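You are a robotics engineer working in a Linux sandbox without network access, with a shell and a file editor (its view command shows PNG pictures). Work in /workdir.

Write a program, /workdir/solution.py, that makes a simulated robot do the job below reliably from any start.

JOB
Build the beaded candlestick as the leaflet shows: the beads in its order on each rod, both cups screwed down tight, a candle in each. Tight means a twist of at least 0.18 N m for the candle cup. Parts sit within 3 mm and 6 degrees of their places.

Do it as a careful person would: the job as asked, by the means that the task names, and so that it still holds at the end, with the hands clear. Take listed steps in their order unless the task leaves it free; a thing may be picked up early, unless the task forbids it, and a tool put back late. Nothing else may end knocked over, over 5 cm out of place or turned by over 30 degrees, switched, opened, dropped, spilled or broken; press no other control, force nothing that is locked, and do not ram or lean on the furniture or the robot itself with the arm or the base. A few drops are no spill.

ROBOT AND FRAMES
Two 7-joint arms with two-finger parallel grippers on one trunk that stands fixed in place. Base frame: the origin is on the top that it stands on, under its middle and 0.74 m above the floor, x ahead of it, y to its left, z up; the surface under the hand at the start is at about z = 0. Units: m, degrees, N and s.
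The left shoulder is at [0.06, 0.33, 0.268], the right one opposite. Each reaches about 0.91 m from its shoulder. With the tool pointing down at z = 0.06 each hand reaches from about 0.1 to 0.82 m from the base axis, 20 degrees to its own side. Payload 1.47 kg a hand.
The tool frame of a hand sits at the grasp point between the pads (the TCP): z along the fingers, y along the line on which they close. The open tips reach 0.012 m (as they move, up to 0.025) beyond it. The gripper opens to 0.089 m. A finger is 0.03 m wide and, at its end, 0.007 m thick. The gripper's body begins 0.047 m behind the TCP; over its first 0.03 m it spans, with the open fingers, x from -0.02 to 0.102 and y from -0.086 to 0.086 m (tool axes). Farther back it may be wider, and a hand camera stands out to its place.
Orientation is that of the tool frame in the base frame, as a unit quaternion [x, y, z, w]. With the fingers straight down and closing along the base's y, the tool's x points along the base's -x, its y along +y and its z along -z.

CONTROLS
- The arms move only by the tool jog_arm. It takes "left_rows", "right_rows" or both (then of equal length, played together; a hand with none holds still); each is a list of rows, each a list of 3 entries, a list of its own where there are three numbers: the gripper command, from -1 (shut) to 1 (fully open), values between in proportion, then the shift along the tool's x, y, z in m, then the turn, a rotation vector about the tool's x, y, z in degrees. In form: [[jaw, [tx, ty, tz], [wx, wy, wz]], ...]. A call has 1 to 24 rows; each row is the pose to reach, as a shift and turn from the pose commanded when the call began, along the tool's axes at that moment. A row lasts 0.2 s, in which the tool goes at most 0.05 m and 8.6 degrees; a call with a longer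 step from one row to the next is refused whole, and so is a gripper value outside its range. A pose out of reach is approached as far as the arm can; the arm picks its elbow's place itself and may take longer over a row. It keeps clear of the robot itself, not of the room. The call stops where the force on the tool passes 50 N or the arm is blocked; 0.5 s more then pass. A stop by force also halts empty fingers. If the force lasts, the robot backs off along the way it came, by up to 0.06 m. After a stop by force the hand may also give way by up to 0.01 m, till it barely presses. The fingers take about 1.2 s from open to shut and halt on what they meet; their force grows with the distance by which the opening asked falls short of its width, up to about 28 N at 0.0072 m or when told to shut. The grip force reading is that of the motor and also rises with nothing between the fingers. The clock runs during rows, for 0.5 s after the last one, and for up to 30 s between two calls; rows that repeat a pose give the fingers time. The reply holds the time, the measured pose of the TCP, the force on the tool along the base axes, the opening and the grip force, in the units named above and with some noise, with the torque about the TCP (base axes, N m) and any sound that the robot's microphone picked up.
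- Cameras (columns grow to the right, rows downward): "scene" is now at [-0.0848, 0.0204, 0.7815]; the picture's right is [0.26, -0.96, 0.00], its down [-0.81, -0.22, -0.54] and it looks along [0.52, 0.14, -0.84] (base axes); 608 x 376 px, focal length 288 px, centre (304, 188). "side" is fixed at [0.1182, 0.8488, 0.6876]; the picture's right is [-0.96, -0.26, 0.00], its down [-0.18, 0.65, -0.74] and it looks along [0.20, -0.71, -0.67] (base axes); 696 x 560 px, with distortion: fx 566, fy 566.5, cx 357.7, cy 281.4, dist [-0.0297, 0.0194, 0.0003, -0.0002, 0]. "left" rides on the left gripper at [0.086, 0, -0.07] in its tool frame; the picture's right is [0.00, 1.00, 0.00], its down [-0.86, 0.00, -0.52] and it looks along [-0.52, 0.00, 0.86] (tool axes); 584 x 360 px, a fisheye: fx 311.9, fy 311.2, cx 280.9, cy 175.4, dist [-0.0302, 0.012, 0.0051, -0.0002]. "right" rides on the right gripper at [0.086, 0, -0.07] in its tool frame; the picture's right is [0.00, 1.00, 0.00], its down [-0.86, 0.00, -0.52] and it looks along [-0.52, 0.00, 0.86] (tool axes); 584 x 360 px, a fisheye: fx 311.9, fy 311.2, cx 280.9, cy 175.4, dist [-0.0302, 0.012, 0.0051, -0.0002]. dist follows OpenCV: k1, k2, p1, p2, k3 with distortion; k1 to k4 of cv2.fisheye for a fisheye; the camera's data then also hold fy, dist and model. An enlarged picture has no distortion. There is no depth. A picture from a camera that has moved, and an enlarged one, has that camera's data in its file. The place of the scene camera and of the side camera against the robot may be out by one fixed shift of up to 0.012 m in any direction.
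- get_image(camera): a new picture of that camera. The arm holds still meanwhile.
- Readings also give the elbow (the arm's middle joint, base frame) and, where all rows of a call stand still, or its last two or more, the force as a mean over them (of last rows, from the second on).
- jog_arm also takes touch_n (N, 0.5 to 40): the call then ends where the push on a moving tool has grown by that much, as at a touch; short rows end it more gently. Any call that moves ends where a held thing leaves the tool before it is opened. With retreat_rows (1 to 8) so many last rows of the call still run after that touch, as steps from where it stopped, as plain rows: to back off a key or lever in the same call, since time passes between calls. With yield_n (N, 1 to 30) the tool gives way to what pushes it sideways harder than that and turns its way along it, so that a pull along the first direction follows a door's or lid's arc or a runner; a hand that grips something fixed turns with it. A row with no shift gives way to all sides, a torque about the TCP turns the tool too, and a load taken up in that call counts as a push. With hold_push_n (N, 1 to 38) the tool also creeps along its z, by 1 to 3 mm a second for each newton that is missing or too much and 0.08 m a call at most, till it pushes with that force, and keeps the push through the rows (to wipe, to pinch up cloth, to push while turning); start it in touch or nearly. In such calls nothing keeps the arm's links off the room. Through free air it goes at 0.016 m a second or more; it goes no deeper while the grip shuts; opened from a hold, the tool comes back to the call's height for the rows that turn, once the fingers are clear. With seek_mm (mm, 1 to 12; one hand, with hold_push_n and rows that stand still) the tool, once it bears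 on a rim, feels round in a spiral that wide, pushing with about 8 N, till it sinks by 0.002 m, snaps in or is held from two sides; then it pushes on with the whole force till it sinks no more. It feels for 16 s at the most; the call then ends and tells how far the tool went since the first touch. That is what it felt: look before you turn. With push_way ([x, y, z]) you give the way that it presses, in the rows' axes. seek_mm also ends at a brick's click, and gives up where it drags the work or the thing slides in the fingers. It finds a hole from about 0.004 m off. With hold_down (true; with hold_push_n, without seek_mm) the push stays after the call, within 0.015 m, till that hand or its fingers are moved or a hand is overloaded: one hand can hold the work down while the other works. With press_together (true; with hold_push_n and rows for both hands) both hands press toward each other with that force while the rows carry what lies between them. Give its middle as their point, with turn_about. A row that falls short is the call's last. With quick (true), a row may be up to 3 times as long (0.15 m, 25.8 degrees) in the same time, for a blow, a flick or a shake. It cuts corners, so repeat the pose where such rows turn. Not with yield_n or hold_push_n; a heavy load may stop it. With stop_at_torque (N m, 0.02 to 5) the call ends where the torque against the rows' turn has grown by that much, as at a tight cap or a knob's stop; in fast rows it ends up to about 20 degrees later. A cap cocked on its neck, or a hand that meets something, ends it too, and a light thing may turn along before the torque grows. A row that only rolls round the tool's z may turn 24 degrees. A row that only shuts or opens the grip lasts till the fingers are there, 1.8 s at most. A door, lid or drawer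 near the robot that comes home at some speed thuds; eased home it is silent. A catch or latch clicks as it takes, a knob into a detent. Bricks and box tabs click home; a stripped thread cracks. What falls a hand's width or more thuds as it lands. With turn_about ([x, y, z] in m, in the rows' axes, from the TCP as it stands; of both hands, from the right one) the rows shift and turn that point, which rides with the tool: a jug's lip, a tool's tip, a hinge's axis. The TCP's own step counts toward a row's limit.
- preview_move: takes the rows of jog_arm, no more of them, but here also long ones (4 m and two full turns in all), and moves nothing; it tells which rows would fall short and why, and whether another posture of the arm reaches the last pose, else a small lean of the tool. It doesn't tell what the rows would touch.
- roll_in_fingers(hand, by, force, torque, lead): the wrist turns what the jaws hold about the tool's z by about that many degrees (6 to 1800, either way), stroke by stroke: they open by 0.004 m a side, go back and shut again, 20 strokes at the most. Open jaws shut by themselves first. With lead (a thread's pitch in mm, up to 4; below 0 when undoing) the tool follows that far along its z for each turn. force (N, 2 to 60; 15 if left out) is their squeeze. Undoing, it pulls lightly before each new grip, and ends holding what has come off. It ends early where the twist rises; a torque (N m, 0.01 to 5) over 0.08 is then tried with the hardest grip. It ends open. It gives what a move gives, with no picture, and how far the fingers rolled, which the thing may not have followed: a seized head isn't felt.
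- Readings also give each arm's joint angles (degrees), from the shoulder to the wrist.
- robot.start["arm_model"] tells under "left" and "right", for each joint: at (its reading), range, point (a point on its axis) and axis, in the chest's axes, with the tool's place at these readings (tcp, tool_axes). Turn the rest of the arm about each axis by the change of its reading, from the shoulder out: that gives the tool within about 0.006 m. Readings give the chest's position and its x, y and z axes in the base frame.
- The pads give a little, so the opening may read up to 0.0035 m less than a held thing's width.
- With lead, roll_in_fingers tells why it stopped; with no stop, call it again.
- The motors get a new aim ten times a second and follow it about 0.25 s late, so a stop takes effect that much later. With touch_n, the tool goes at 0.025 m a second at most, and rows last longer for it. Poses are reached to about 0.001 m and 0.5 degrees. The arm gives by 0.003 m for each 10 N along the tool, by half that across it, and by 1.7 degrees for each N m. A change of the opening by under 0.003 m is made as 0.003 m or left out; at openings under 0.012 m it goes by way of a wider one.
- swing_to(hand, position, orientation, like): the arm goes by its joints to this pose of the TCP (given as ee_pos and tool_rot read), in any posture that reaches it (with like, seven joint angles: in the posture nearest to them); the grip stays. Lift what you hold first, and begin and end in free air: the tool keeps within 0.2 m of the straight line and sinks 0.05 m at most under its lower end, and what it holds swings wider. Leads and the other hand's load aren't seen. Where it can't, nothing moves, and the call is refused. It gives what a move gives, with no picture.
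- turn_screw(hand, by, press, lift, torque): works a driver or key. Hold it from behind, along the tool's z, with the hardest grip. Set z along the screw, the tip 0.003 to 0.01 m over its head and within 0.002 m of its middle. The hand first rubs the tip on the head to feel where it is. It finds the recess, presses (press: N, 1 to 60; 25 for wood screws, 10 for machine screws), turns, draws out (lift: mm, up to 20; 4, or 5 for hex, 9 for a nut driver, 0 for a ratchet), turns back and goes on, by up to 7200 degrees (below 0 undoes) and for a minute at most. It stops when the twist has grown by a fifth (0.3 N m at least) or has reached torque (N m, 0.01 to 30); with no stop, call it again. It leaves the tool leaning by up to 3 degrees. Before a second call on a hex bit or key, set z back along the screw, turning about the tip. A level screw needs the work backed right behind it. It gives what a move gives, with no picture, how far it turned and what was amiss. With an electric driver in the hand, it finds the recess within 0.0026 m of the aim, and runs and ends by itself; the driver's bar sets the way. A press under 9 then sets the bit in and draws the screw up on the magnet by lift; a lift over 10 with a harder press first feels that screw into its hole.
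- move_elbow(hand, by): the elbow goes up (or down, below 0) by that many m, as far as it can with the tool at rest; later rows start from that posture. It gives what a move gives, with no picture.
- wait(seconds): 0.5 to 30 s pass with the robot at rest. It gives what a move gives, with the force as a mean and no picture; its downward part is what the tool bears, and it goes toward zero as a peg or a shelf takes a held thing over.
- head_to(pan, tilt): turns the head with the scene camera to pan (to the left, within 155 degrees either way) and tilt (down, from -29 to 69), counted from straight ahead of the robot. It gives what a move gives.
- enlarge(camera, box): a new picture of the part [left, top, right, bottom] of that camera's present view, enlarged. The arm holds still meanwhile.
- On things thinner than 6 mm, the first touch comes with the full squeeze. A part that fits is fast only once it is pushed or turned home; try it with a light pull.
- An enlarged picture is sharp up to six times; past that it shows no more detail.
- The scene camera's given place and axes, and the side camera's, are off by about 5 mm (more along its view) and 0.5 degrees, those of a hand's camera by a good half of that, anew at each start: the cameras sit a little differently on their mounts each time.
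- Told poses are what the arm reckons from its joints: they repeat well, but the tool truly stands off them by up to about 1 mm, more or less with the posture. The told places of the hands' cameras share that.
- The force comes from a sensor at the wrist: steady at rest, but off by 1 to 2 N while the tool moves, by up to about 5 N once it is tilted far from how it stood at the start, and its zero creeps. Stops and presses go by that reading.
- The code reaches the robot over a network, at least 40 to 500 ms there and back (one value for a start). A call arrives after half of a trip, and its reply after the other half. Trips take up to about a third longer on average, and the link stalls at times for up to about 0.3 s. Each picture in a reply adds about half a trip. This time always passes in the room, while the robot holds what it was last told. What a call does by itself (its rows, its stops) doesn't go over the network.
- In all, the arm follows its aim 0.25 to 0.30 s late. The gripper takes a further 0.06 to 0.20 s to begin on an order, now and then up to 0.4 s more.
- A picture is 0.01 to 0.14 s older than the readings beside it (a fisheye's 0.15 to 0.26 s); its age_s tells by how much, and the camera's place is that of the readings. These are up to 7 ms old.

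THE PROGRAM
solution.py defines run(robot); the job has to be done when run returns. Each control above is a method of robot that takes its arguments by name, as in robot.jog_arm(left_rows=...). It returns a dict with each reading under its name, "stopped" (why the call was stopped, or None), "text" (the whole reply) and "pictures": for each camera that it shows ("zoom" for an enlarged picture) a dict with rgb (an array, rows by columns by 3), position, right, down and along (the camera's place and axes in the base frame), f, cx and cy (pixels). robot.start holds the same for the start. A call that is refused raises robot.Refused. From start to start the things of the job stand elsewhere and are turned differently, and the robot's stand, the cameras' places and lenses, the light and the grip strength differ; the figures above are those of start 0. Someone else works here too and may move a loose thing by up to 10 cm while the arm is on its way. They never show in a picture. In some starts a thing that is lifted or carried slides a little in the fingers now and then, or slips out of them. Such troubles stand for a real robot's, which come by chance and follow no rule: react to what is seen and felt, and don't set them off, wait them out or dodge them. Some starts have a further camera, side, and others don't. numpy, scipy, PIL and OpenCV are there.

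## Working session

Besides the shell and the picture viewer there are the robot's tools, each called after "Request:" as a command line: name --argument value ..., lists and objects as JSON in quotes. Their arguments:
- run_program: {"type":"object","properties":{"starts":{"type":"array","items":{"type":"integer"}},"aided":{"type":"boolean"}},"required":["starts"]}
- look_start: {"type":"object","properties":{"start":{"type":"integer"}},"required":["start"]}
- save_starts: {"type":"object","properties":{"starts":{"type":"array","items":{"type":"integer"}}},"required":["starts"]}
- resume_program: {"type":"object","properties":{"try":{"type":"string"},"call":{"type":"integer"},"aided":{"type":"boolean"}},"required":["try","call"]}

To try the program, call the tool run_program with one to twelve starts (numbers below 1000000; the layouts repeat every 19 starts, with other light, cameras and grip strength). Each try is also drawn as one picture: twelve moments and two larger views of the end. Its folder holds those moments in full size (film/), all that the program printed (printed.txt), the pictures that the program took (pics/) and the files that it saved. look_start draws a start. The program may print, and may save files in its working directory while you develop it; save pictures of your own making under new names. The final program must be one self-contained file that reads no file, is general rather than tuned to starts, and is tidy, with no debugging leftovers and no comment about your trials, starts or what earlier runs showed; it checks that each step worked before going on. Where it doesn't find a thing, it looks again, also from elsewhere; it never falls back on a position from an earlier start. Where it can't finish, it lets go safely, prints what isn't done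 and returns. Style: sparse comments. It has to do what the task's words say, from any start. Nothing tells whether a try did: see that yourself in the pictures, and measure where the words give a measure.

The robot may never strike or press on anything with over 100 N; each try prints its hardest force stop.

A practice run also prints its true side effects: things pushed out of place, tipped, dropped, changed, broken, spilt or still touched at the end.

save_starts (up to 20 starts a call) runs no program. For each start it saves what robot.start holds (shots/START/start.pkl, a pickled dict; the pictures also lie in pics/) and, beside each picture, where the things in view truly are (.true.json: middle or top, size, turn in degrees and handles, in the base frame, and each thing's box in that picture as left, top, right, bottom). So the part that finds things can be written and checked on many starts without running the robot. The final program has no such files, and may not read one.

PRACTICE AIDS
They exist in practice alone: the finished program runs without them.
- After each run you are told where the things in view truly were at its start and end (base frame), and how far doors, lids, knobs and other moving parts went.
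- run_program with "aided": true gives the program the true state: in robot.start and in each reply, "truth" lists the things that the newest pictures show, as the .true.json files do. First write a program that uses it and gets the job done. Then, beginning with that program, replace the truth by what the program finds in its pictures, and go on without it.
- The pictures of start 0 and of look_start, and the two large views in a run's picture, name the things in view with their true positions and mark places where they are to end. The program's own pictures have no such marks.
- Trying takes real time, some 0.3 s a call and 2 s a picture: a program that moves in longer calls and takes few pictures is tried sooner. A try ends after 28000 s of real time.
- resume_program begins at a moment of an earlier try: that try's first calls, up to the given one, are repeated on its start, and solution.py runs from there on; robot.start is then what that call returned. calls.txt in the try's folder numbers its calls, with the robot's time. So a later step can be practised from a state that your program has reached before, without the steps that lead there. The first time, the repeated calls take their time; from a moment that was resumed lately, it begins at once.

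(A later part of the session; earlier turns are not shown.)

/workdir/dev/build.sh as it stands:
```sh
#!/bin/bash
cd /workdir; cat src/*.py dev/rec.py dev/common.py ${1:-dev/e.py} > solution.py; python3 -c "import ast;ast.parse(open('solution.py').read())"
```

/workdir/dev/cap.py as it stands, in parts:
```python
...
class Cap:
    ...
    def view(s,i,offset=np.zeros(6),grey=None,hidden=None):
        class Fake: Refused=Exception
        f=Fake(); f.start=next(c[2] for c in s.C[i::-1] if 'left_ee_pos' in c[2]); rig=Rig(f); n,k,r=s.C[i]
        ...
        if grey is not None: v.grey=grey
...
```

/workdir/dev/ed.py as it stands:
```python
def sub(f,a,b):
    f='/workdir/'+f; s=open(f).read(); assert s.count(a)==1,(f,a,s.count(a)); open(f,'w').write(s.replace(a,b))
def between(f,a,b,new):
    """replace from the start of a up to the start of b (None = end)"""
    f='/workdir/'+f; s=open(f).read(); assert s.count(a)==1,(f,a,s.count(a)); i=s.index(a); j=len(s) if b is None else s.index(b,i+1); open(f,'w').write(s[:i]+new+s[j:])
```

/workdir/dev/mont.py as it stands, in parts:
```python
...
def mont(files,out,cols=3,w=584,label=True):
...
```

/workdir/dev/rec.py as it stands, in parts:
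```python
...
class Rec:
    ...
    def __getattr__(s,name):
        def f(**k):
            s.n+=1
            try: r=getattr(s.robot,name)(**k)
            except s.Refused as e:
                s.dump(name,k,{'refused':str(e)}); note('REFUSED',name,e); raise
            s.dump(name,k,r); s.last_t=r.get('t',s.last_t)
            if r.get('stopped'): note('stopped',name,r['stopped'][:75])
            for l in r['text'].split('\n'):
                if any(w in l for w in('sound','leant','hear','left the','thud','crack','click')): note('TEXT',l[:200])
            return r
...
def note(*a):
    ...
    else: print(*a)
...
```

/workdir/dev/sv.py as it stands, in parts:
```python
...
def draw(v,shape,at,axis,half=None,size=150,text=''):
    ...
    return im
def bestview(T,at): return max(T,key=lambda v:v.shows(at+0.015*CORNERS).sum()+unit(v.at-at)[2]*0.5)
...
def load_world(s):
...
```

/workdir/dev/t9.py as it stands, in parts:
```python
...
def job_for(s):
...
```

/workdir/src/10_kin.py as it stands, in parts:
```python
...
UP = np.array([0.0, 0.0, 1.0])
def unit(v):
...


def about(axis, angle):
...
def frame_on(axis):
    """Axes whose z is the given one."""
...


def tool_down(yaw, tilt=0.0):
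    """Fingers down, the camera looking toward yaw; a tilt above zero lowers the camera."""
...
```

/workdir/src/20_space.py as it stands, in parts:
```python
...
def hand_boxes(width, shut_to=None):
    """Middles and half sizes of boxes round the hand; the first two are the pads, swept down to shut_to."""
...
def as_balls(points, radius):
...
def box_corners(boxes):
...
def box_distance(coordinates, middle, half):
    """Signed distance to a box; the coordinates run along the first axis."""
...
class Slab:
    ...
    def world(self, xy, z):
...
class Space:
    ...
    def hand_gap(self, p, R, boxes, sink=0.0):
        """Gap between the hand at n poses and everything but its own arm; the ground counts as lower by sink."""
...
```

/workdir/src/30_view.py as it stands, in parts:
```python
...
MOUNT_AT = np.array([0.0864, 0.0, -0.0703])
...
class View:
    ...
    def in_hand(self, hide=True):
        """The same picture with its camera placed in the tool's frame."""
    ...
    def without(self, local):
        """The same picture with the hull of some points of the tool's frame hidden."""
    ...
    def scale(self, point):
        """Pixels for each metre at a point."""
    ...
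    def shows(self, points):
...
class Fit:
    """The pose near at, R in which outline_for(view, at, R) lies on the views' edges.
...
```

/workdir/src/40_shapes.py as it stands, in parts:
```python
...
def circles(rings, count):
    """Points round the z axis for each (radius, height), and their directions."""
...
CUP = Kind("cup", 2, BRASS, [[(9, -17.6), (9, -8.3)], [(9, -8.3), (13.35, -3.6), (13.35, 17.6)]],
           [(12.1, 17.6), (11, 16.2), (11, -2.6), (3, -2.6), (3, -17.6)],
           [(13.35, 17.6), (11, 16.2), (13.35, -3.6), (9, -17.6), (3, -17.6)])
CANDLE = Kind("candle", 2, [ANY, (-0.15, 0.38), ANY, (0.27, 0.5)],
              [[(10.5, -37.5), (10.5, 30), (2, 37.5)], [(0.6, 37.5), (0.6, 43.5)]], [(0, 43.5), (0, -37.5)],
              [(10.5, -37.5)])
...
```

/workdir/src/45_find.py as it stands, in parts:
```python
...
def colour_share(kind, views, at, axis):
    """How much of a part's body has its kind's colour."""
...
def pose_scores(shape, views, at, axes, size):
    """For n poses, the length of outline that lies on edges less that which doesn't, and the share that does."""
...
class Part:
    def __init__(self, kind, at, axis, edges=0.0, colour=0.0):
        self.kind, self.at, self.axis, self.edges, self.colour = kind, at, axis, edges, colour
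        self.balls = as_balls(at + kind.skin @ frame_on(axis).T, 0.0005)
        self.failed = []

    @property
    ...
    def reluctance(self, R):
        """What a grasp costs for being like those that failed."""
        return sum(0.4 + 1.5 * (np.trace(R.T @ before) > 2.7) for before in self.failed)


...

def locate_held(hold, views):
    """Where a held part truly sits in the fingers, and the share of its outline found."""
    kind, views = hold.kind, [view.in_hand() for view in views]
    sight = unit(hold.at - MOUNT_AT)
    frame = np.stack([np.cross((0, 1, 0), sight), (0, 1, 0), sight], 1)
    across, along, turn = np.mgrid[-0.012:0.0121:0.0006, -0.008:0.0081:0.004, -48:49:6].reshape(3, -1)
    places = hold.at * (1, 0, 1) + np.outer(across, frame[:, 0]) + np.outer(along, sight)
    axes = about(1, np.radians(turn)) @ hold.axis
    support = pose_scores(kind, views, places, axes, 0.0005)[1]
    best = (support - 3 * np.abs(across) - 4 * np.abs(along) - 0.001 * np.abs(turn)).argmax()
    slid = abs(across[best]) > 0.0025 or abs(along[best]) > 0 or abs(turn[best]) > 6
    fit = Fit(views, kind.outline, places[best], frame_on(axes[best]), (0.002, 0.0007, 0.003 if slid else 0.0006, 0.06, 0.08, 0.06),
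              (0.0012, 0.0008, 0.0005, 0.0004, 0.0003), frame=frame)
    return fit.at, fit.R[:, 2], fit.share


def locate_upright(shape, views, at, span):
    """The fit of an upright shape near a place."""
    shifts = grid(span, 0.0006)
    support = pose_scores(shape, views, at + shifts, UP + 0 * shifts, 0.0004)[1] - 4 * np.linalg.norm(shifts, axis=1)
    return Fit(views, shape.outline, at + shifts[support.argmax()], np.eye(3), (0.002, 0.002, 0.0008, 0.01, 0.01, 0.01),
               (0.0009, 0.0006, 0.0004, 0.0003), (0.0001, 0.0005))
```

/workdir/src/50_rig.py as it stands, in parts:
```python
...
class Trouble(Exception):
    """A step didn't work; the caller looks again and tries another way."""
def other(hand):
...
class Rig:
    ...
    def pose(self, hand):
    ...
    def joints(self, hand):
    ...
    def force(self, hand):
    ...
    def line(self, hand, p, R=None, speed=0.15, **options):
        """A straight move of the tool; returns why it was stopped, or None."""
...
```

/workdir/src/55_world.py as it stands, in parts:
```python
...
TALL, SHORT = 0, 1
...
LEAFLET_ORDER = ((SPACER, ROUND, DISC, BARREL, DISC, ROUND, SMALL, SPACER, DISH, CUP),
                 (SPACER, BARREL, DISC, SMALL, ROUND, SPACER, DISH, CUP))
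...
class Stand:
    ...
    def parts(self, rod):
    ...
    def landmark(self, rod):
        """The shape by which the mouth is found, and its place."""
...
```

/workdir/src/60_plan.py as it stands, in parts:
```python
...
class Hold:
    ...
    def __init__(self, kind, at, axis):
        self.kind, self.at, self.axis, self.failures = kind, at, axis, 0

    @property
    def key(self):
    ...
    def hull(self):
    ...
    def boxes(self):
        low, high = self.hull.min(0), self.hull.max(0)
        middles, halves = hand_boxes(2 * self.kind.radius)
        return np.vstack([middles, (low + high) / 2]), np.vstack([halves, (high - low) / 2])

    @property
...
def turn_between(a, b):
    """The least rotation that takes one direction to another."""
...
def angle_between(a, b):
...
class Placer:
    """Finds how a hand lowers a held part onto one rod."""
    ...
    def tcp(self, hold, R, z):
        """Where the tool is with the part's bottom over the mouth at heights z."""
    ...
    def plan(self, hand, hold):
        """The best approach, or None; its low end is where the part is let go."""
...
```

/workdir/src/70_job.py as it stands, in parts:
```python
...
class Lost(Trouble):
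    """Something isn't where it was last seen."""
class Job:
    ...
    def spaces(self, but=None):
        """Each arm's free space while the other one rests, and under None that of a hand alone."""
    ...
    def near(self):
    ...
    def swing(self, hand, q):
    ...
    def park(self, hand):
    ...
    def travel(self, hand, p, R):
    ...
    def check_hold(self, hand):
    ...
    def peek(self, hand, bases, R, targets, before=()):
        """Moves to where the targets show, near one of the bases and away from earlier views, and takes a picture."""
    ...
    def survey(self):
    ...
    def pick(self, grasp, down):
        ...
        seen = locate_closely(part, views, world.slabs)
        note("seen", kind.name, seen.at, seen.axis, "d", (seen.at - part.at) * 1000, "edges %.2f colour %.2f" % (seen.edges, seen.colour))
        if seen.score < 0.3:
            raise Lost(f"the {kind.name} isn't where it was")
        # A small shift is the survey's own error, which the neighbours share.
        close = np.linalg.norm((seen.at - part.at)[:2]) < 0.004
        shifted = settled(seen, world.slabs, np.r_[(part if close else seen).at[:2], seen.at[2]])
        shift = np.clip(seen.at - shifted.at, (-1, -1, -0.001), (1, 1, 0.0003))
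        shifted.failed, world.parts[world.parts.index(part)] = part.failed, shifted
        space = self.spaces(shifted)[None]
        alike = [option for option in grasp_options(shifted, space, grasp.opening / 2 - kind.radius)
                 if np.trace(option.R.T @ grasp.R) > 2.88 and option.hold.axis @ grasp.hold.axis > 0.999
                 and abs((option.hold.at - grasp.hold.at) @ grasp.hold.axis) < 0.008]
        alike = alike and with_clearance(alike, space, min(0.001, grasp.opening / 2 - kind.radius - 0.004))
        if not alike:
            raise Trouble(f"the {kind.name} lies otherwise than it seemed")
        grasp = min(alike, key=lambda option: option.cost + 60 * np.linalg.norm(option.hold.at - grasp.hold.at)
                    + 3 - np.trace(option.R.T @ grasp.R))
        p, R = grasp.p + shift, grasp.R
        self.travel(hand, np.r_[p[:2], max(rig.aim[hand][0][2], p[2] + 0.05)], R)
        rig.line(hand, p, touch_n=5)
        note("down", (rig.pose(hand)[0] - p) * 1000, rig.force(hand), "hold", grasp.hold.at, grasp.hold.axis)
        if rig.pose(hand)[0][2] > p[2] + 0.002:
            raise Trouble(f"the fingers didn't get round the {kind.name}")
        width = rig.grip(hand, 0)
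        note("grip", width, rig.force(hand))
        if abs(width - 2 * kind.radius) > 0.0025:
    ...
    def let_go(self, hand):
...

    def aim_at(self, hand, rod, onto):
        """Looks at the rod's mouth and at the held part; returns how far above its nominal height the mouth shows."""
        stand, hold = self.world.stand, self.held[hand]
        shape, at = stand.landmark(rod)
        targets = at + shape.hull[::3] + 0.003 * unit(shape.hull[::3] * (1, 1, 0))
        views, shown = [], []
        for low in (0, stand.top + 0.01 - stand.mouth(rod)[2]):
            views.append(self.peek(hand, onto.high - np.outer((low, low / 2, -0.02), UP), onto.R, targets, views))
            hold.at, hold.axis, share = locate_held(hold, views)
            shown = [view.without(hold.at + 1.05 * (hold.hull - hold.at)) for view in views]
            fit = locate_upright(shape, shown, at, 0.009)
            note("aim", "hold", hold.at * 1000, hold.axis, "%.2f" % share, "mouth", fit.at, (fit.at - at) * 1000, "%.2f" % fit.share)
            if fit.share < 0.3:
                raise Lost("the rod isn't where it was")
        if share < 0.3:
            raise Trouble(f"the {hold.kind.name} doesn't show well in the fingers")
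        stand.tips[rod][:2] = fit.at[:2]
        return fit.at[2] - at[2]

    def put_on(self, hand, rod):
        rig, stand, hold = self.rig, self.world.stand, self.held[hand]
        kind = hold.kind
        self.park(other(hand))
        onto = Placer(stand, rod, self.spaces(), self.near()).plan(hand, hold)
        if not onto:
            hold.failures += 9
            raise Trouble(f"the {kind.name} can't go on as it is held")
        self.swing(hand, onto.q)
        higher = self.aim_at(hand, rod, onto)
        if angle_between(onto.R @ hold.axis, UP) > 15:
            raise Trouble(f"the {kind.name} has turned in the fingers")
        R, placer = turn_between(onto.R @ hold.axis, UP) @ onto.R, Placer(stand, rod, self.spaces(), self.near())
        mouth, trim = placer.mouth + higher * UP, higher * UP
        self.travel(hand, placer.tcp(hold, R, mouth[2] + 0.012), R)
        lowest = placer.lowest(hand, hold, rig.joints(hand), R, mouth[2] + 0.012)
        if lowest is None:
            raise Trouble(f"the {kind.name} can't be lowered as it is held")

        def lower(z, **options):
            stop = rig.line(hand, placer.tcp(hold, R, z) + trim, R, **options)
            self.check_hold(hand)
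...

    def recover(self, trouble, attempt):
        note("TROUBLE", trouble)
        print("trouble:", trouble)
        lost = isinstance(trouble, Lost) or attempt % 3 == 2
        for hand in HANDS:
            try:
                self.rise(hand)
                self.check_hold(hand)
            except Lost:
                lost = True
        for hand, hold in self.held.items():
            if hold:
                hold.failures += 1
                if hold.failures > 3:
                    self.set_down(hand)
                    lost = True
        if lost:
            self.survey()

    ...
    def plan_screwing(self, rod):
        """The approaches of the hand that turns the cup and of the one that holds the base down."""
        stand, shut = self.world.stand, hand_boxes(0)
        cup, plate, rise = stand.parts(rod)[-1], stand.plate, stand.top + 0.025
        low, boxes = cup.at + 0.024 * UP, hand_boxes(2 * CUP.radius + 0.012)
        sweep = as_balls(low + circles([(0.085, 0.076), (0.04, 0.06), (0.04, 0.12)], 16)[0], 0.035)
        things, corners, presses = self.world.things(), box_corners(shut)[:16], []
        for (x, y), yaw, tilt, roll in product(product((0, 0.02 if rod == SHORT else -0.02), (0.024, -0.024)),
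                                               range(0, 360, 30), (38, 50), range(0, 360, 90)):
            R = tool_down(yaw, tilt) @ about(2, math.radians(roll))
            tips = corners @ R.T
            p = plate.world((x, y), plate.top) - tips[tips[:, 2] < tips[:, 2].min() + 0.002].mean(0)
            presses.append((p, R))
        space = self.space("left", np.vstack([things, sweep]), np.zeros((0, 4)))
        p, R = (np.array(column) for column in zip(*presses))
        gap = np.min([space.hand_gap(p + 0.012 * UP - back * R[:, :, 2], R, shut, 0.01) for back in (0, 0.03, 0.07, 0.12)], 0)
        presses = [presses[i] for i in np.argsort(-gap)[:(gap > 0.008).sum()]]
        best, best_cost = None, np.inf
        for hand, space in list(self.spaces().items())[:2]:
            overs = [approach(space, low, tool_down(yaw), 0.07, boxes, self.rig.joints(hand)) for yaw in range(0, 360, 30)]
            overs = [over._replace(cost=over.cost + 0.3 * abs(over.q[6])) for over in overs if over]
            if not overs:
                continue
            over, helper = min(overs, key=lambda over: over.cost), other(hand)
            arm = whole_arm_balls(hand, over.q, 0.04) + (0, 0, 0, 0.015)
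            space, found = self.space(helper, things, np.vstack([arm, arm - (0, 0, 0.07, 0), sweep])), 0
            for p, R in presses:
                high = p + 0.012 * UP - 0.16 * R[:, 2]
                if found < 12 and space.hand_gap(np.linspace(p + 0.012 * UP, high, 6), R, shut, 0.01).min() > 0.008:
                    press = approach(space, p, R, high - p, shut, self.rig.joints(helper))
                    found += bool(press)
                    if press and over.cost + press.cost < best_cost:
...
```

```bash
cd /workdir/dev; python3 - <<'EOF'
from ed import *
between('src/45_find.py','def locate_held','def locate_upright','''def locate_held(hold, views):
    """Where a held part sits in the fingers, and the share of its outline found. Its distance is taken as known."""
    kind, views, (at, axis) = hold.kind, [view.in_hand() for view in views], hold.taken
    sight = unit(at - MOUNT_AT)
    frame = np.stack([np.cross((0, 1, 0), sight), (0, 1, 0), sight], 1)
    across, along, turn = np.mgrid[-0.012:0.0121:0.0005, -0.008:0.0081:0.004, -48:49:6].reshape(3, -1)
    places, axes = at + np.outer(across, frame[:, 0]), about(1, np.radians(turn)) @ axis
    support = pose_scores(kind, views, places + np.outer(along, sight), axes, 0.0005)[1]
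    best = (support - 6 * np.abs(across) - 6 * np.abs(along) - 0.003 * np.abs(turn)).argmax()
    fit = Fit(views, kind.outline, places[best] + along[best] * sight, frame_on(axes[best]), (0.001, 0.0005, 1e-5, 0.02, 0.03, 0.02),
              (0.001, 0.0007, 0.0005, 0.0004, 0.0003), (1e-5, 0.002), frame)
    note("held", "across %.1f along %.1f turn %.0f" % (1000 * (fit.at - at) @ frame[:, 0], 1000 * (along[best] + fit.shifts[0][1] @ sight), turn[best]))
    return fit.at - along[best] * sight, fit.R[:, 2], fit.share


''')
sub('src/45_find.py','''        self.failed = []
''','''        self.failed, self.seen_closely = [], False
''')
sub('src/45_find.py','''        """What a grasp costs for being like those that failed."""
        return sum(''','''        """What a grasp costs for being in doubt, or like those that failed."""
        return 0.3 * (not self.seen_closely) + sum(''')
sub('src/60_plan.py','''        self.kind, self.at, self.axis, self.failures = kind, at, axis, 0
''','''        self.kind, self.at, self.axis, self.failures = kind, at, axis, 0
        self.taken = at, axis
''')
sub('src/60_plan.py','''        low, high = self.hull.min(0), self.hull.max(0)
        middles, halves = hand_boxes(2 * self.kind.radius)
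        return np.vstack([middles, (low + high) / 2]), np.vstack([halves, (high - low) / 2])
''','''        skin = self.at + self.kind.skin @ frame_on(self.axis).T
        slices = np.array_split(skin[skin[:, 0].argsort()], 4)
        low, high = np.array([piece.min(0) for piece in slices]), np.array([piece.max(0) for piece in slices])
        middles, halves = hand_boxes(2 * self.kind.radius)
        return np.vstack([middles, (low + high) / 2]), np.vstack([halves, (high - low) / 2 + 0.001])
''')
sub('src/70_job.py','''        shifted.failed, world.parts[world.parts.index(part)] = part.failed, shifted
''','''        shifted.failed, shifted.seen_closely = part.failed, True
        world.parts[world.parts.index(part)] = shifted
''')
sub('src/70_job.py','''        if not alike:
            raise Trouble(f"the {kind.name} lies otherwise than it seemed")
''','''        if not alike:
            if not part.seen_closely:
                shifted.failed = list(part.failed)
            raise Trouble(f"the {kind.name} lies otherwise than it seemed")
''')
between('src/70_job.py','    def aim_at(','    def recover(','''    def aim_at(self, hand, rod, onto):
        """Looks at the rod's mouth and at the held part; returns how far above its nominal height the mouth shows."""
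        stand, hold = self.world.stand, self.held[hand]
        shape, at = stand.landmark(rod)
        targets = at + shape.hull[::3] + 0.003 * unit(shape.hull[::3] * (1, 1, 0))
        views = []
        for low in (0, stand.top + 0.005 - stand.mouth(rod)[2]):
            views.append(self.peek(hand, onto.high - np.outer((low, low / 2, -0.02), UP), onto.R, targets, views))
            hold.at, hold.axis, share = locate_held(hold, views[-1:])
            fit = locate_upright(shape, [view.without(hold.at + 1.05 * (hold.hull - hold.at)) for view in views], at, 0.009)
            note("aim", "hold", hold.at * 1000, hold.axis, "%.2f" % share, "mouth", fit.at, (fit.at - at) * 1000, "%.2f" % fit.share)
            if fit.share < 0.3:
                raise Lost("the rod isn't where it was")
        if share < 0.25:
            raise Trouble(f"the {hold.kind.name} doesn't show well in the fingers")
        stand.tips[rod][:2] = fit.at[:2]
        return fit.at[2] - at[2]

    def put_on(self, hand, rod):
        rig, stand, hold = self.rig, self.world.stand, self.held[hand]
        kind = hold.kind
        self.park(other(hand))
        onto = Placer(stand, rod, self.spaces(), self.near()).plan(hand, hold)
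        if not onto:
            hold.failures += 9
            raise Trouble(f"the {kind.name} can't go on as it is held")
        self.swing(hand, onto.q)
        higher = self.aim_at(hand, rod, onto)
        if angle_between(onto.R @ hold.axis, UP) > 15:
            raise Trouble(f"the {kind.name} has turned in the fingers")
        R, placer = turn_between(onto.R @ hold.axis, UP) @ onto.R, Placer(stand, rod, self.spaces(), self.near())
        mouth, trim = placer.mouth + higher * UP, higher * UP
        self.travel(hand, placer.tcp(hold, R, mouth[2] + 0.02), R)
        lowest = placer.lowest(hand, hold, rig.joints(hand), R, mouth[2] + 0.02)
        if lowest is None:
            raise Trouble(f"the {kind.name} can't be lowered as it is held")

        def lower(z, **options):
            stop = rig.line(hand, placer.tcp(hold, R, z) + trim, R, **options)
            self.check_hold(hand)
            p, turned = rig.pose(hand)
            return stop, mouth - (p + turned @ hold.bottom)

        stop, off = lower(placer.mouth[2] + 0.009, speed=0.05, touch_n=5)
        trim[:2] += off[:2]
        free = rig.force(hand)
        for _ in range(3):
            stop, off = lower(max(placer.mouth[2] - 0.008, lowest), speed=0.01, touch_n=4.5)
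            push = rig.force(hand) - free
            note("enter", bool(stop), off * 1000, push)
            if off[2] > (0.0012 if kind is CUP else 0.0045):
                break
            # An early touch shows that the part is farther along the camera's sight than was thought.
            sight = unit(hold.at - MOUNT_AT)
            if off[2] < -0.001 and (R @ sight)[2] < -0.4:
                farther = sight * off[2] / (R @ sight)[2]
                hold.at, hold.taken = hold.at + farther, (hold.taken[0] + farther, hold.taken[1])
            else:
                trim[:2] += np.clip(0.0005 * push[:2], -0.001, 0.001)
            rig.line(hand, rig.pose(hand)[0] + 0.004 * UP, R)
            lower(placer.mouth[2] + 0.004, speed=0.05)
        else:
            raise Trouble(f"the {kind.name} didn't go on")
        for _ in range(3 if kind is not CUP else 0):
            if np.linalg.norm(push[:2]) > 1.2:
                trim[:2] += 0.0007 * unit(push[:2])
            stop, off = lower(lowest, touch_n=6)
            push = rig.force(hand) - free
            note("lower", bool(stop), off * 1000, push, "fall %.3f" % (mouth[2] - off[2] - placer.seat))
            if not stop or mouth[2] - off[2] < lowest + 0.005:
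                break
        stand.stacks[rod].append(kind)
        self.let_go(hand)
        self.confirm(hand, rod)

    def confirm(self, hand, rod):
        """Sees that the newest part sits on its rod; in doubt, looks for it on the table."""
        stand, views, share = self.world.stand, [], 0.2
        part, (p, R) = stand.parts(rod)[-1], self.rig.aim[hand]
        kind = part.kind
        for _ in range(3):
            with suppress(Trouble):
                views.append(self.peek(hand, p + np.outer((0, 0.03), UP), R, part.at + kind.hull[::5], views))
                fit = locate_upright(kind, views, part.at, 0.005)
                share, colour = fit.share, colour_share(kind, views, fit.at, UP)
                note("confirm", (fit.at - part.at) * 1000, "%.2f %.2f" % (share, colour))
                if share > 0.28 and colour > 0.3:
                    return
        stand.stacks[rod].pop()
        self.survey()
        loose = sorted((part for part in self.world.parts if part.kind is kind), key=lambda part: part.score)
        missing = kind.count - (stand.stacks[TALL] + stand.stacks[SHORT]).count(kind)
        if share < 0.17 or len(loose) == missing and loose[0].score > 0.42:
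            raise Trouble(f"the {kind.name} didn't stay on")
        stand.stacks[rod].append(kind)
        if len(loose) == missing:
            self.world.parts.remove(loose[0])

''')
sub('src/70_job.py','''        print("trouble:", trouble)
''','')
EOF
cat > t10.py <<'EOF'
from t9 import *
for s in map(int,sys.argv[1:]):
    j=job_for(s); st=j.world.stand; j.world.parts=[p for p in j.world.parts if p.kind in(CANDLE,)]
    for rod,n in((1,8),(0,10)):
        st.stacks[0][:]=LEAFLET_ORDER[0][:max(n,8)]; st.stacks[1][:]=LEAFLET_ORDER[1]; st.tight=[False,rod==0]
        t0=time.time()
        try: ov,pr=j.plan_screwing(rod); print(s,rod,ov.hand,'%.1f %.1f'%(ov.cost,pr.cost),pr.low,pr.R[:,2],'%.0fs'%(time.time()-t0))
        except Trouble: print(s,rod,'FAIL',st.tips)
EOF
python3 t10.py 0 1 2 3 4 5 6 7 8 9
```

```text
0 1 right 0.7 0.6 [0.3563 0.1184 0.035 ] [-0.383  -0.6634 -0.6428] 1s
0 0 right 1.0 0.6 [0.3563 0.1184 0.035 ] [-0.383  -0.6634 -0.6428] 1s
1 1 FAIL [array([0.2482, 0.1073, 0.172 ]), array([0.1973, 0.1934, 0.136 ])]
1 0 right 1.0 0.5 [0.2403 0.192  0.035 ] [-0.383  -0.6634 -0.6428] 1s
2 1 right 0.7 1.1 [0.2332 0.2064 0.035 ] [-0.383  -0.6634 -0.6428] 1s
2 0 right 0.7 0.5 [0.2134 0.209  0.035 ] [-0.383  -0.6634 -0.6428] 1s
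3 1 left 0.4 1.3 [0.333  0.1218 0.0375] [ 0.      0.6157 -0.788 ] 1s
3 0 right 0.6 0.6 [0.3677 0.1828 0.035 ] [-0.383  -0.6634 -0.6428] 1s
4 1 left 0.5 0.8 [0.2374 0.0766 0.0419] [-0.6634  0.383  -0.6428] 1s
4 0 left 0.5 1.0 [0.2468 0.0943 0.0419] [-0.6634  0.383  -0.6428] 1s
5 1 left 0.5 0.8 [0.2434 0.045  0.035 ] [-0.383   0.6634 -0.6428] 1s
5 0 right 0.6 0.5 [0.24   0.1214 0.035 ] [-0.383  -0.6634 -0.6428] 1s
6 1 left 0.5 1.5 [0.2458 0.1386 0.035 ] [-0.6634  0.383  -0.6428] 1s
6 0 left 0.4 0.9 [0.2208 0.1292 0.043 ] [-0.3078  0.5332 -0.788 ] 1s
7 1 FAIL [array([0.2862, 0.1523, 0.172 ]), array([0.1895, 0.1779, 0.136 ])]
7 0 right 0.7 0.4 [0.2317 0.2057 0.035 ] [-0.383  -0.6634 -0.6428] 1s
8 1 left 0.4 0.7 [0.4042 0.1182 0.035 ] [-0.383   0.6634 -0.6428] 1s
8 0 left 0.4 0.7 [0.4042 0.1182 0.035 ] [-0.383   0.6634 -0.6428] 1s
9 1 FAIL [array([0.2818, 0.1584, 0.172 ]), array([0.2578, 0.0613, 0.136 ])]
9 0 left 0.4 0.8 [0.2904 0.0835 0.043 ] [-0.5332  0.3078 -0.788 ] 1s
```

```bash
cd /workdir/dev; python3 - <<'EOF'
from ed import *
sub('src/70_job.py','''        for (x, y), yaw, tilt, roll in product(product((0, 0.02 if rod == SHORT else -0.02), (0.024, -0.024)),
                                               range(0, 360, 30), (38, 50), range(0, 360, 90)):
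''','''        spots = np.array([(0, 0.024), (0, -0.024), (0.02, 0.024), (0.02, -0.024), (0.074, 0.02), (0.074, -0.02), (-0.074, 0.02), (-0.074, -0.02)])
        for (x, y), yaw, tilt, roll in product(spots * (1 if rod == SHORT else -1), range(0, 360, 30), (30, 42, 54), range(0, 360, 90)):
''')
sub('src/70_job.py','''        best, best_cost = None, np.inf
        for hand, space in list(self.spaces().items())[:2]:''','''        best, best_cost = None, np.inf
        note("presses", len(presses))
        for hand, space in list(self.spaces().items())[:2]:''')
sub('src/70_job.py','''            if not overs:
                continue
''','''            note("overs", hand, len(overs))
            if not overs:
                continue
''')
EOF
sed -i 's/^for s in map/import src; src.note=print\nfor s in map/' t10.py; python3 t10.py 1 7 9
```

```text
presses 31
overs left 12
overs right 12
1 1 left 0.7 1.0 [0.258  0.1453 0.0428] [-0.6691  0.     -0.7431] 1s
presses 44
overs left 12
overs right 12
1 0 right 1.0 0.5 [0.2354 0.1836 0.0428] [-0.3346 -0.5795 -0.7431] 1s
presses 23
overs left 12
overs right 12
7 1 right 0.7 1.2 [0.1456 0.1647 0.034 ] [ 0.809   0.     -0.5878] 1s
presses 41
overs left 12
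overs right 12
7 0 right 0.7 0.9 [0.2518 0.2018 0.034 ] [-0.4045 -0.7006 -0.5878] 2s
presses 19
overs left 12
overs right 12
9 1 left 0.5 1.2 [0.2792 0.0197 0.034 ] [-0.4045  0.7006 -0.5878] 1s
presses 32
overs left 12
overs right 12
9 0 left 0.4 0.7 [0.3027 0.0985 0.0368] [-0.5795  0.3346 -0.7431] 1s
```

```bash
cd /workdir/dev; cat > t.py <<'EOF'
from t9 import *
j=job_for(9); st=j.world.stand; j.world.parts=[p for p in j.world.parts if p.kind in(CANDLE,)]
rod=1; st.stacks[0][:]=LEAFLET_ORDER[0][:8]; st.stacks[1][:]=LEAFLET_ORDER[1]
self=j; stand=st; shut=hand_boxes(0)
cup, plate = stand.parts(rod)[-1], stand.plate
low=cup.at+0.024*UP
sweep = as_balls(low + circles([(0.085, 0.076), (0.04, 0.06), (0.04, 0.12)], 16)[0], 0.035)
things, corners, presses = self.world.things(), box_corners(shut)[:16], []
print(corners, low)
for tilt,roll in product((30,42,54),range(0,360,90)):
    presses=[]
    for (x,y),yaw in product([(0,0.024),(0.074,0.02),(-0.074,0.02)],range(0,360,30)):
        R = tool_down(yaw, tilt) @ about(2, math.radians(roll)); tips = corners @ R.T
        presses.append((plate.world((x, y), plate.top) - tips[tips[:, 2] < tips[:, 2].min() + 0.002].mean(0),R))
    p, R = (np.array(column) for column in zip(*presses))
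    out=[]
    for th in(np.zeros((0,4)),things,sweep):
        space=self.space('left',th,np.zeros((0,4))); out.append([(space.hand_gap(p + 0.012 * UP - back * R[:, :, 2], R, shut, 0.01)>0.008).sum() for back in (0, 0.03, 0.07, 0.12)])
    print(tilt,roll,np.array(out).tolist())
EOF
python3 t.py | tail -13
```

```text
 [ 0.016   0.      0.0244]] [0.2578 0.0613 0.1756]
30 0 [[36, 36, 36, 35], [0, 1, 16, 23], [5, 5, 5, 4]]
30 90 [[36, 36, 36, 36], [0, 6, 18, 24], [5, 5, 5, 5]]
30 180 [[36, 36, 36, 36], [0, 1, 16, 24], [5, 0, 0, 0]]
30 270 [[36, 36, 36, 36], [0, 6, 18, 24], [5, 5, 5, 5]]
42 0 [[36, 36, 33, 30], [2, 13, 18, 19], [18, 18, 10, 8]]
42 90 [[36, 35, 35, 32], [3, 12, 19, 26], [16, 15, 15, 12]]
42 180 [[36, 36, 35, 34], [1, 11, 20, 23], [7, 5, 4, 4]]
42 270 [[36, 35, 35, 32], [3, 12, 19, 26], [16, 15, 15, 12]]
54 0 [[22, 30, 25, 21], [2, 11, 14, 15], [22, 27, 22, 15]]
54 90 [[33, 31, 25, 21], [6, 14, 15, 19], [33, 28, 22, 18]]
54 180 [[34, 32, 29, 24], [2, 14, 17, 18], [18, 6, 3, 5]]
54 270 [[33, 30, 24, 21], [6, 13, 14, 19], [33, 27, 21, 18]]
```

```bash
cd /workdir/dev; cat >> t.py <<'EOF'
print(st.tips,plate.yaw)
for yaw in range(0,360,30):
    R = tool_down(yaw, 42); tips = corners @ R.T
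    p=plate.world((0,0.024), plate.top) - tips[tips[:, 2] < tips[:, 2].min() + 0.002].mean(0)+0.012*UP
    loc=(things[:,:3]-p)@R
    d=np.array([box_distance(loc.T,m,h)-things[:,3] for m,h in zip(*shut)]); b,i=np.unravel_index(d.argmin(),d.shape)
    print(yaw,'%.4f'%d.min(),b,things[i],loc[i])
EOF
python3 t.py | tail -13
```

```text
[array([0.2818, 0.1584, 0.172 ]), array([0.2578, 0.0613, 0.136 ])] 1.3280342474505027
0 0.0147 10 [0.2448 0.063  0.1043 0.0005] [-0.0351 -0.0526 -0.035 ]
30 -0.0059 10 [0.2448 0.063  0.1043 0.0005] [-0.0158 -0.0447 -0.0524]
60 -0.0201 11 [0.2398 0.044  0.134  0.0005] [-0.0077 -0.03   -0.0996]
90 -0.0297 11 [0.2592 0.0346 0.1327 0.0005] [ 0.0048 -0.0127 -0.1092]
120 -0.0285 11 [0.2731 0.0394 0.1327 0.0005] [ 0.0035  0.0151 -0.108 ]
150 -0.0170 11 [0.2839 0.0554 0.1327 0.0005] [-0.009   0.0335 -0.0968]
180 -0.0162 10 [0.2903 0.1507 0.1037 0.0005] [-0.0035 -0.0351 -0.0627]
210 -0.0221 11 [0.2917 0.1641 0.1385 0.0005] [-0.0122 -0.0194 -0.1016]
240 -0.0239 11 [0.2885 0.1676 0.1385 0.0005] [-0.0103  0.0104 -0.1034]
270 -0.0186 10 [0.2818 0.1584 0.1069 0.003 ] [-0.0064  0.0353 -0.0644]
300 -0.0064 10 [0.2702 0.1648 0.1134 0.0005] [-0.0197  0.0451 -0.0611]
330 0.0139 10 [0.2702 0.1648 0.1134 0.0005] [-0.0395  0.0544 -0.0433]
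```

```bash
cd /workdir/dev; python3 - <<'EOF'
from ed import *
between('src/70_job.py','        spots = np.array([(0, 0.024)','            tips = corners @ R.T','''        spots = list(product((-0.012, 0, 0.012), (0.028, -0.028))) + list(product((0.081, -0.081), (0.018, 0, -0.018)))
        for (x, y), yaw, tilt, roll in product(spots, range(0, 360, 30), (30, 42, 54), range(0, 360, 90)):
            R = tool_down(math.degrees(plate.yaw) + yaw, tilt) @ about(2, math.radians(roll))
''')
sub('src/70_job.py','''        note("presses", len(presses))
''','')
sub('src/70_job.py','''            note("overs", hand, len(overs))
''','')
sub('dev/rec.py','''            if r.get('stopped'): note('stopped',name,r['stopped'][:75])''','''            if r.get('stopped') and 'as was asked' not in r['stopped']: note('stopped',name,r['stopped'][:95])
            if r.get('truth'): s.truth=r['truth']''')
EOF
python3 t10.py 0 1 2 3 4 5 6 7 8 9; (python3 t9.py 0 1 2 3 4 > /tmp/a.txt 2>&1 &) ; python3 t9.py 5 6 7 8 9 > /tmp/b.txt 2>&1; sleep 20; cat /tmp/a.txt /tmp/b.txt
```

```text
0 1 right 0.7 0.6 [0.3403 0.1232 0.0368] [-0.1262 -0.6571 -0.7431] 2s
0 0 left 0.5 0.8 [0.3563 0.038  0.034 ] [-0.2651  0.7644 -0.5878] 2s
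1 1 left 0.7 0.6 [0.2892 0.0843 0.0368] [-0.5831  0.3283 -0.7431] 2s
1 0 left 0.5 0.7 [0.2874 0.0764 0.034 ] [-0.412   0.6962 -0.5878] 2s
2 1 left 0.7 0.7 [0.3098 0.1351 0.0368] [-0.531   0.4072 -0.7431] 2s
2 0 left 0.4 0.8 [0.3098 0.1351 0.0368] [-0.531   0.4072 -0.7431] 2s
3 1 left 0.4 0.8 [0.3372 0.1139 0.034 ] [-0.3398  0.7342 -0.5878] 2s
3 0 left 0.4 0.8 [0.3372 0.1139 0.034 ] [-0.3398  0.7342 -0.5878] 2s
4 1 left 0.5 0.7 [0.2042 0.0166 0.034 ] [-0.4264  0.6875 -0.5878] 2s
4 0 right 0.6 0.5 [0.282  0.1785 0.0368] [-0.5686 -0.3527 -0.7431] 2s
5 1 left 0.5 1.0 [0.234  0.0456 0.034 ] [-0.5328  0.6088 -0.5878] 2s
5 0 right 0.6 0.6 [0.2695 0.1174 0.034 ] [-0.2609 -0.7658 -0.5878] 2s
6 1 left 0.5 0.8 [0.2471 0.1403 0.0368] [-0.6495  0.1608 -0.7431] 2s
6 0 left 0.4 0.7 [0.2527 0.1439 0.0368] [-0.4821  0.464  -0.7431] 2s
7 1 right 0.7 1.2 [0.2606 0.2042 0.034 ] [-0.2065 -0.7822 -0.5878] 2s
7 0 right 0.7 0.5 [0.249  0.2073 0.034 ] [-0.2065 -0.7822 -0.5878] 2s
8 1 left 0.4 0.7 [0.4043 0.1176 0.0368] [-0.401   0.5356 -0.7431] 2s
8 0 left 0.4 0.7 [0.4043 0.1176 0.0368] [-0.401   0.5356 -0.7431] 2s
9 1 right 0.7 0.5 [0.3144 0.1922 0.0368] [-0.4641 -0.4821 -0.7431] 2s
9 0 left 0.4 0.7 [0.279  0.0161 0.034 ] [-0.5828  0.5611 -0.5878] 2s
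0 10s  | spac l 1.9 t-0 f87 1s | spac l 1.9 t-0 f51 0s | roun l 0.7 t-60 f1 1s | barr l 0.5 t-30 f1 0s | disc l 1.9 t-0 f51 0s | disc l 1.9 t-0 f9 0s | barr l 0.5 t-30 f1 0s | smal l 0.8 t-0 f1 0s | disc l 2.0 t-0 f9 0s | roun l 0.7 t-60 f1 0s | roun l 0.7 t-10 f1 1s | spac l 1.9 t-0 f1 0s | smal l 0.8 t-0 f1 0s | dish l 0.7 t-40 f1 0s | spac l 1.9 t-0 f1 0s | cup r 0.2 t-50 f3 0s [r 0.7 0.6 2s] | dish l 1.2 t-10 f1 0s | cup NONE [(array([0.4584, 0.5042, 0.0226]), array([ 0.8909, -0.4538, -0.0161]))] 0s | cand l 0.2 t-50 f1 1s | cand r 0.2 t-50 f1 0s
1 12s  | spac l 2.1 t-50 f36 0s | spac r 1.9 t-0 f51 1s | roun l 0.7 t-60 f1 0s | barr r 0.5 t-30 f1 0s | disc l 1.8 t-70 f5 0s | disc l 1.9 t-0 f52 1s | barr l 2.0 t-80 f1 0s | smal l 0.7 t-80 f27 0s | disc l 1.9 t-0 f9 0s | roun l 0.7 t-60 f1 0s | roun l 0.7 t-30 f1 0s | spac l 1.9 t-0 f1 0s | smal l 0.8 t-0 f1 0s | dish l 0.8 t-50 f1 0s | spac l 1.9 t-0 f1 0s | cup l 1.0 t-80 f3 0s [l 0.7 0.6 2s] | dish l 1.0 t-60 f1 0s | cup r 4.6 t-70 f3 LOW 0s [l 0.5 0.7 2s] | cand l 0.2 t-50 f1 0s | cand l 1.0 t-80 f1 0s
2 12s  | spac l 2.3 t-30 f40 1s | spac r 1.9 t-10 f51 0s | roun l 0.7 t-60 f1 0s | barr l 0.5 t-30 f1 0s | disc l 1.9 t-0 f51 0s | disc l 1.9 t-0 f38 1s | barr l 0.5 t-30 f1 0s | smal r 0.8 t-0 f1 1s | disc l 2.2 t-0 f9 0s | roun l 0.7 t-60 f1 0s | roun l 0.8 t-10 f1 0s | spac r 1.9 t-0 f1 0s | smal l 0.9 t-0 f1 0s | dish l 1.2 t-10 f1 0s | spac NONE [(array([0.1191, 0.3153, 0.0095]), array([-0.9603,  0.2434,  0.1362]))] 0s | cup l 0.7 t-80 f3 0s [l 0.7 0.7 2s] | dish l 1.2 t-10 f1 0s | cup l 0.9 t-50 f3 0s [l 0.4 0.8 3s] | cand l 0.2 t-50 f1 0s | cand r 0.7 t-80 f1 0s
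3 12s  | spac l 1.9 t-0 f87 0s | spac l 1.9 t-0 f51 0s | roun l 0.6 t-70 f1 0s | barr l 0.5 t-30 f1 0s | disc l 1.9 t-0 f51 0s | disc l 1.9 t-0 f9 0s | barr l 0.5 t-30 f1 0s | smal l 1.0 t-0 f1 1s | disc l 1.9 t-0 f9 0s | roun l 0.7 t-60 f1 0s | roun l 0.7 t-10 f1 0s | spac NONE [(array([0.0474, 0.0007, 0.0098]), array([-0.8977,  0.0291,  0.4397])), (array([ 0.4943, -0.0954,  0.0097]), array([0.0216, 0.9343, 0.3559]))] 0s | smal r 1.2 t-10 f1 1s | dish l 1.2 t-10 f1 0s | spac NONE [(array([ 0.4943, -0.0954,  0.0097]), array([0.0216, 0.9343, 0.3559]))] 0s | cup l 0.8 t-50 f3 0s [l 0.4 0.8 2s] | dish l 1.2 t-10 f1 0s | cup r 0.8 t-50 f3 0s [l 0.4 0.8 2s] | cand l 0.2 t-50 f1 1s | cand l 0.2 t-50 f1 1s
4 13s  | spac l 1.9 t-0 f87 1s | spac l 2.1 t-0 f51 0s | roun r 0.7 t-60 f1 0s | barr r 0.5 t-30 f1 0s | disc l 1.2 t-60 f5 0s | disc l 1.9 t-0 f9 0s | barr r 0.5 t-30 f1 0s | smal l 0.9 t-0 f1 1s | disc l 2.6 t-80 f1 0s | roun r 0.7 t-60 f1 0s | roun l 2.6 t-90 f1 0s | spac l 2.0 t-0 f1 0s | smal l 1.2 t-10 f1 1s | dish l 1.2 t-10 f1 0s | spac l 2.1 t-0 f1 0s | cup l 0.2 t-50 f3 0s [l 0.5 0.7 2s] | dish r 1.2 t-10 f1 0s | cup l 0.4 t-40 f3 0s [r 0.6 0.5 2s] | cand r 0.2 t-50 f1 0s | cand NONE [(array([0.1619, 0.4424, 0.0103]), array([-0.9969,  0.0772,  0.0135]))] 1s
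5 11s  | spac l 1.9 t-0 f87 1s | spac l 1.9 t-0 f51 0s | roun l 0.7 t-60 f1 1s | barr l 0.5 t-30 f1 0s | disc l 1.9 t-0 f51 0s | disc l 2.1 t-0 f12 1s | barr r 0.5 t-30 f1 0s | smal l 0.8 t-0 f1 0s | disc l 3.8 t-10 f9 LOW 1s | roun r 0.7 t-10 f1 0s | roun l 0.7 t-30 f1 0s | spac NONE [(array([0.0465, 0.003 , 0.0098]), array([-0.908 , -0.0343,  0.4176])), (array([ 0.0397, -0.0212,  0.0095]), array([-0.8707,  0.4578,  0.1797]))] 0s | smal l 1.6 t-30 f1 1s | dish l 1.2 t-10 f1 0s | spac NONE [(array([ 0.0397, -0.0212,  0.0095]), array([-0.8707,  0.4578,  0.1797]))] 0s | cup l 0.7 t-80 f3 0s [l 0.5 1.0 2s] | dish l 1.3 t-0 f1 0s | cup NONE [(array([0.1734, 0.3612, 0.0238]), array([-0.9056, -0.2149,  0.3656]))] 0s | cand l 0.2 t-50 f1 1s | cand l 0.2 t-50 f1 0s
6 12s  | spac l 1.9 t-0 f87 1s | spac l 1.9 t-0 f51 0s | roun r 0.7 t-60 f1 0s | barr l 0.5 t-30 f1 0s | disc l 1.9 t-0 f51 0s | disc l 1.9 t-0 f9 0s | barr l 0.8 t-70 f16 0s | smal l 1.0 t-0 f1 0s | disc l 2.2 t-50 f1 0s | roun r 0.7 t-60 f1 0s | roun l 0.8 t-50 f1 0s | spac l 2.1 t-0 f1 0s | smal l 1.6 t-30 f1 1s | dish l 0.7 t-50 f1 0s | spac r 2.5 t-10 f1 LOW 1s | cup l 0.7 t-80 f3 0s [l 0.5 0.8 2s] | dish l 1.1 t-60 f1 0s | cup l 2.1 t-90 f3 LOW 0s [l 0.4 0.7 2s] | cand l 0.2 t-50 f1 0s | cand r 2.7 t-80 f1 0s
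7 14s  | spac l 1.9 t-0 f87 1s | spac r 1.9 t-0 f51 1s | roun l 0.7 t-30 f63 0s | barr l 0.5 t-30 f1 0s | disc l 1.1 t-80 f20 0s | disc l 1.9 t-0 f23 1s | barr r 0.6 t-40 f1 1s | smal l 1.0 t-0 f15 1s | disc l 1.9 t-0 f9 0s | roun l 0.7 t-60 f1 1s | roun r 2.2 t-50 f1 0s | spac l 2.0 t-10 f3 0s | smal l 2.0 t-30 f1 1s | dish l 1.2 t-10 f1 0s | spac NONE [(array([0.1899, 0.4194, 0.015 ]), array([0., 0., 1.]))] 1s | cup l 0.7 t-80 f3 0s [r 0.7 1.2 2s] | dish l 1.2 t-10 f1 0s | cup l 4.3 t-90 f3 LOW 0s [r 0.7 0.5 2s] | cand l 0.2 t-50 f1 0s | cand NONE [(array([0.0983, 0.0042, 0.0116]), array([-0.9996, -0.0038,  0.0282]))] 0s
8 12s  | spac l 2.2 t-50 f36 0s | spac l 1.9 t-10 f51 0s | roun r 0.3 t-50 f24 0s | barr l 0.5 t-30 f1 0s | disc l 2.1 t-50 f5 0s | disc l 1.9 t-0 f9 0s | barr l 0.5 t-30 f1 0s | smal l 0.8 t-0 f1 0s | disc l 2.3 t-50 f1 0s | roun l 0.7 t-60 f1 0s | roun l 0.7 t-10 f1 0s | spac l 1.9 t-0 f1 0s | smal l 1.4 t-0 f1 0s | dish l 1.2 t-10 f1 0s | spac l 1.9 t-0 f1 0s | cup l 0.5 t-70 f3 0s [l 0.4 0.7 2s] | dish l 1.2 t-10 f1 0s | cup l 0.7 t-80 f3 0s [l 0.4 0.7 2s] | cand l 0.2 t-50 f1 1s | cand l 0.2 t-50 f1 0s
9 14s  | spac l 1.9 t-0 f87 1s | spac l 2.1 t-0 f51 0s | roun r 0.7 t-60 f29 0s | barr l 0.5 t-30 f1 0s | disc l 1.9 t-0 f51 0s | disc l 2.4 t-10 f9 1s | barr l 0.5 t-30 f1 0s | smal r 1.0 t-0 f1 0s | disc r 1.9 t-0 f9 LOW 2s | roun r 0.7 t-60 f1 1s | roun r 1.8 t-90 f35 0s | spac r 2.6 t10 f1 LOW 0s | smal l 1.0 t-0 f1 0s | dish l 1.2 t-10 f1 0s | spac l 3.1 t30 f5 0s | cup r 0.9 t-90 f3 0s [r 0.7 0.5 2s] | dish r 1.2 t-10 f1 0s | cup l 1.0 t-40 f3 0s [l 0.4 0.7 2s] | cand l 0.8 t-50 f4 0s | cand l 0.9 t-90 f4 0s
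```

```bash
cd /workdir/dev; cat > t.py <<'EOF'
from sv import *
ims=[]
for s,xy in[(3,(0.047,0)),(3,(0.494,-0.095)),(5,(0.046,0.003)),(2,(0.119,0.315)),(7,(0.098,0.004)),(7,(0.19,0.419)),(4,(0.16,0.44)),(0,(0.458,0.504)),(5,(0.173,0.361)),(1,None),(6,None),(7,None)]:
    w=load_world(s); V,T=survey(s)
    p=min(w.parts,key=lambda p:np.linalg.norm(p.at[:2]-xy)) if xy else max([p for p in w.parts if p.kind is CUP],key=lambda p:abs(p.at[1]-0.1))
    v=bestview(T,p.at); ims.append(draw(v,p.kind,p.at,p.axis,half=0.06*v.scale(p.at),size=300,text='%d %s %s\n%s'%(s,p.kind.name,p.at.round(3),p.axis.round(2))))
mont(ims,'/workdir/view/a.png',6,300)
EOF
python3 t.py
```

```text
(no output)
```

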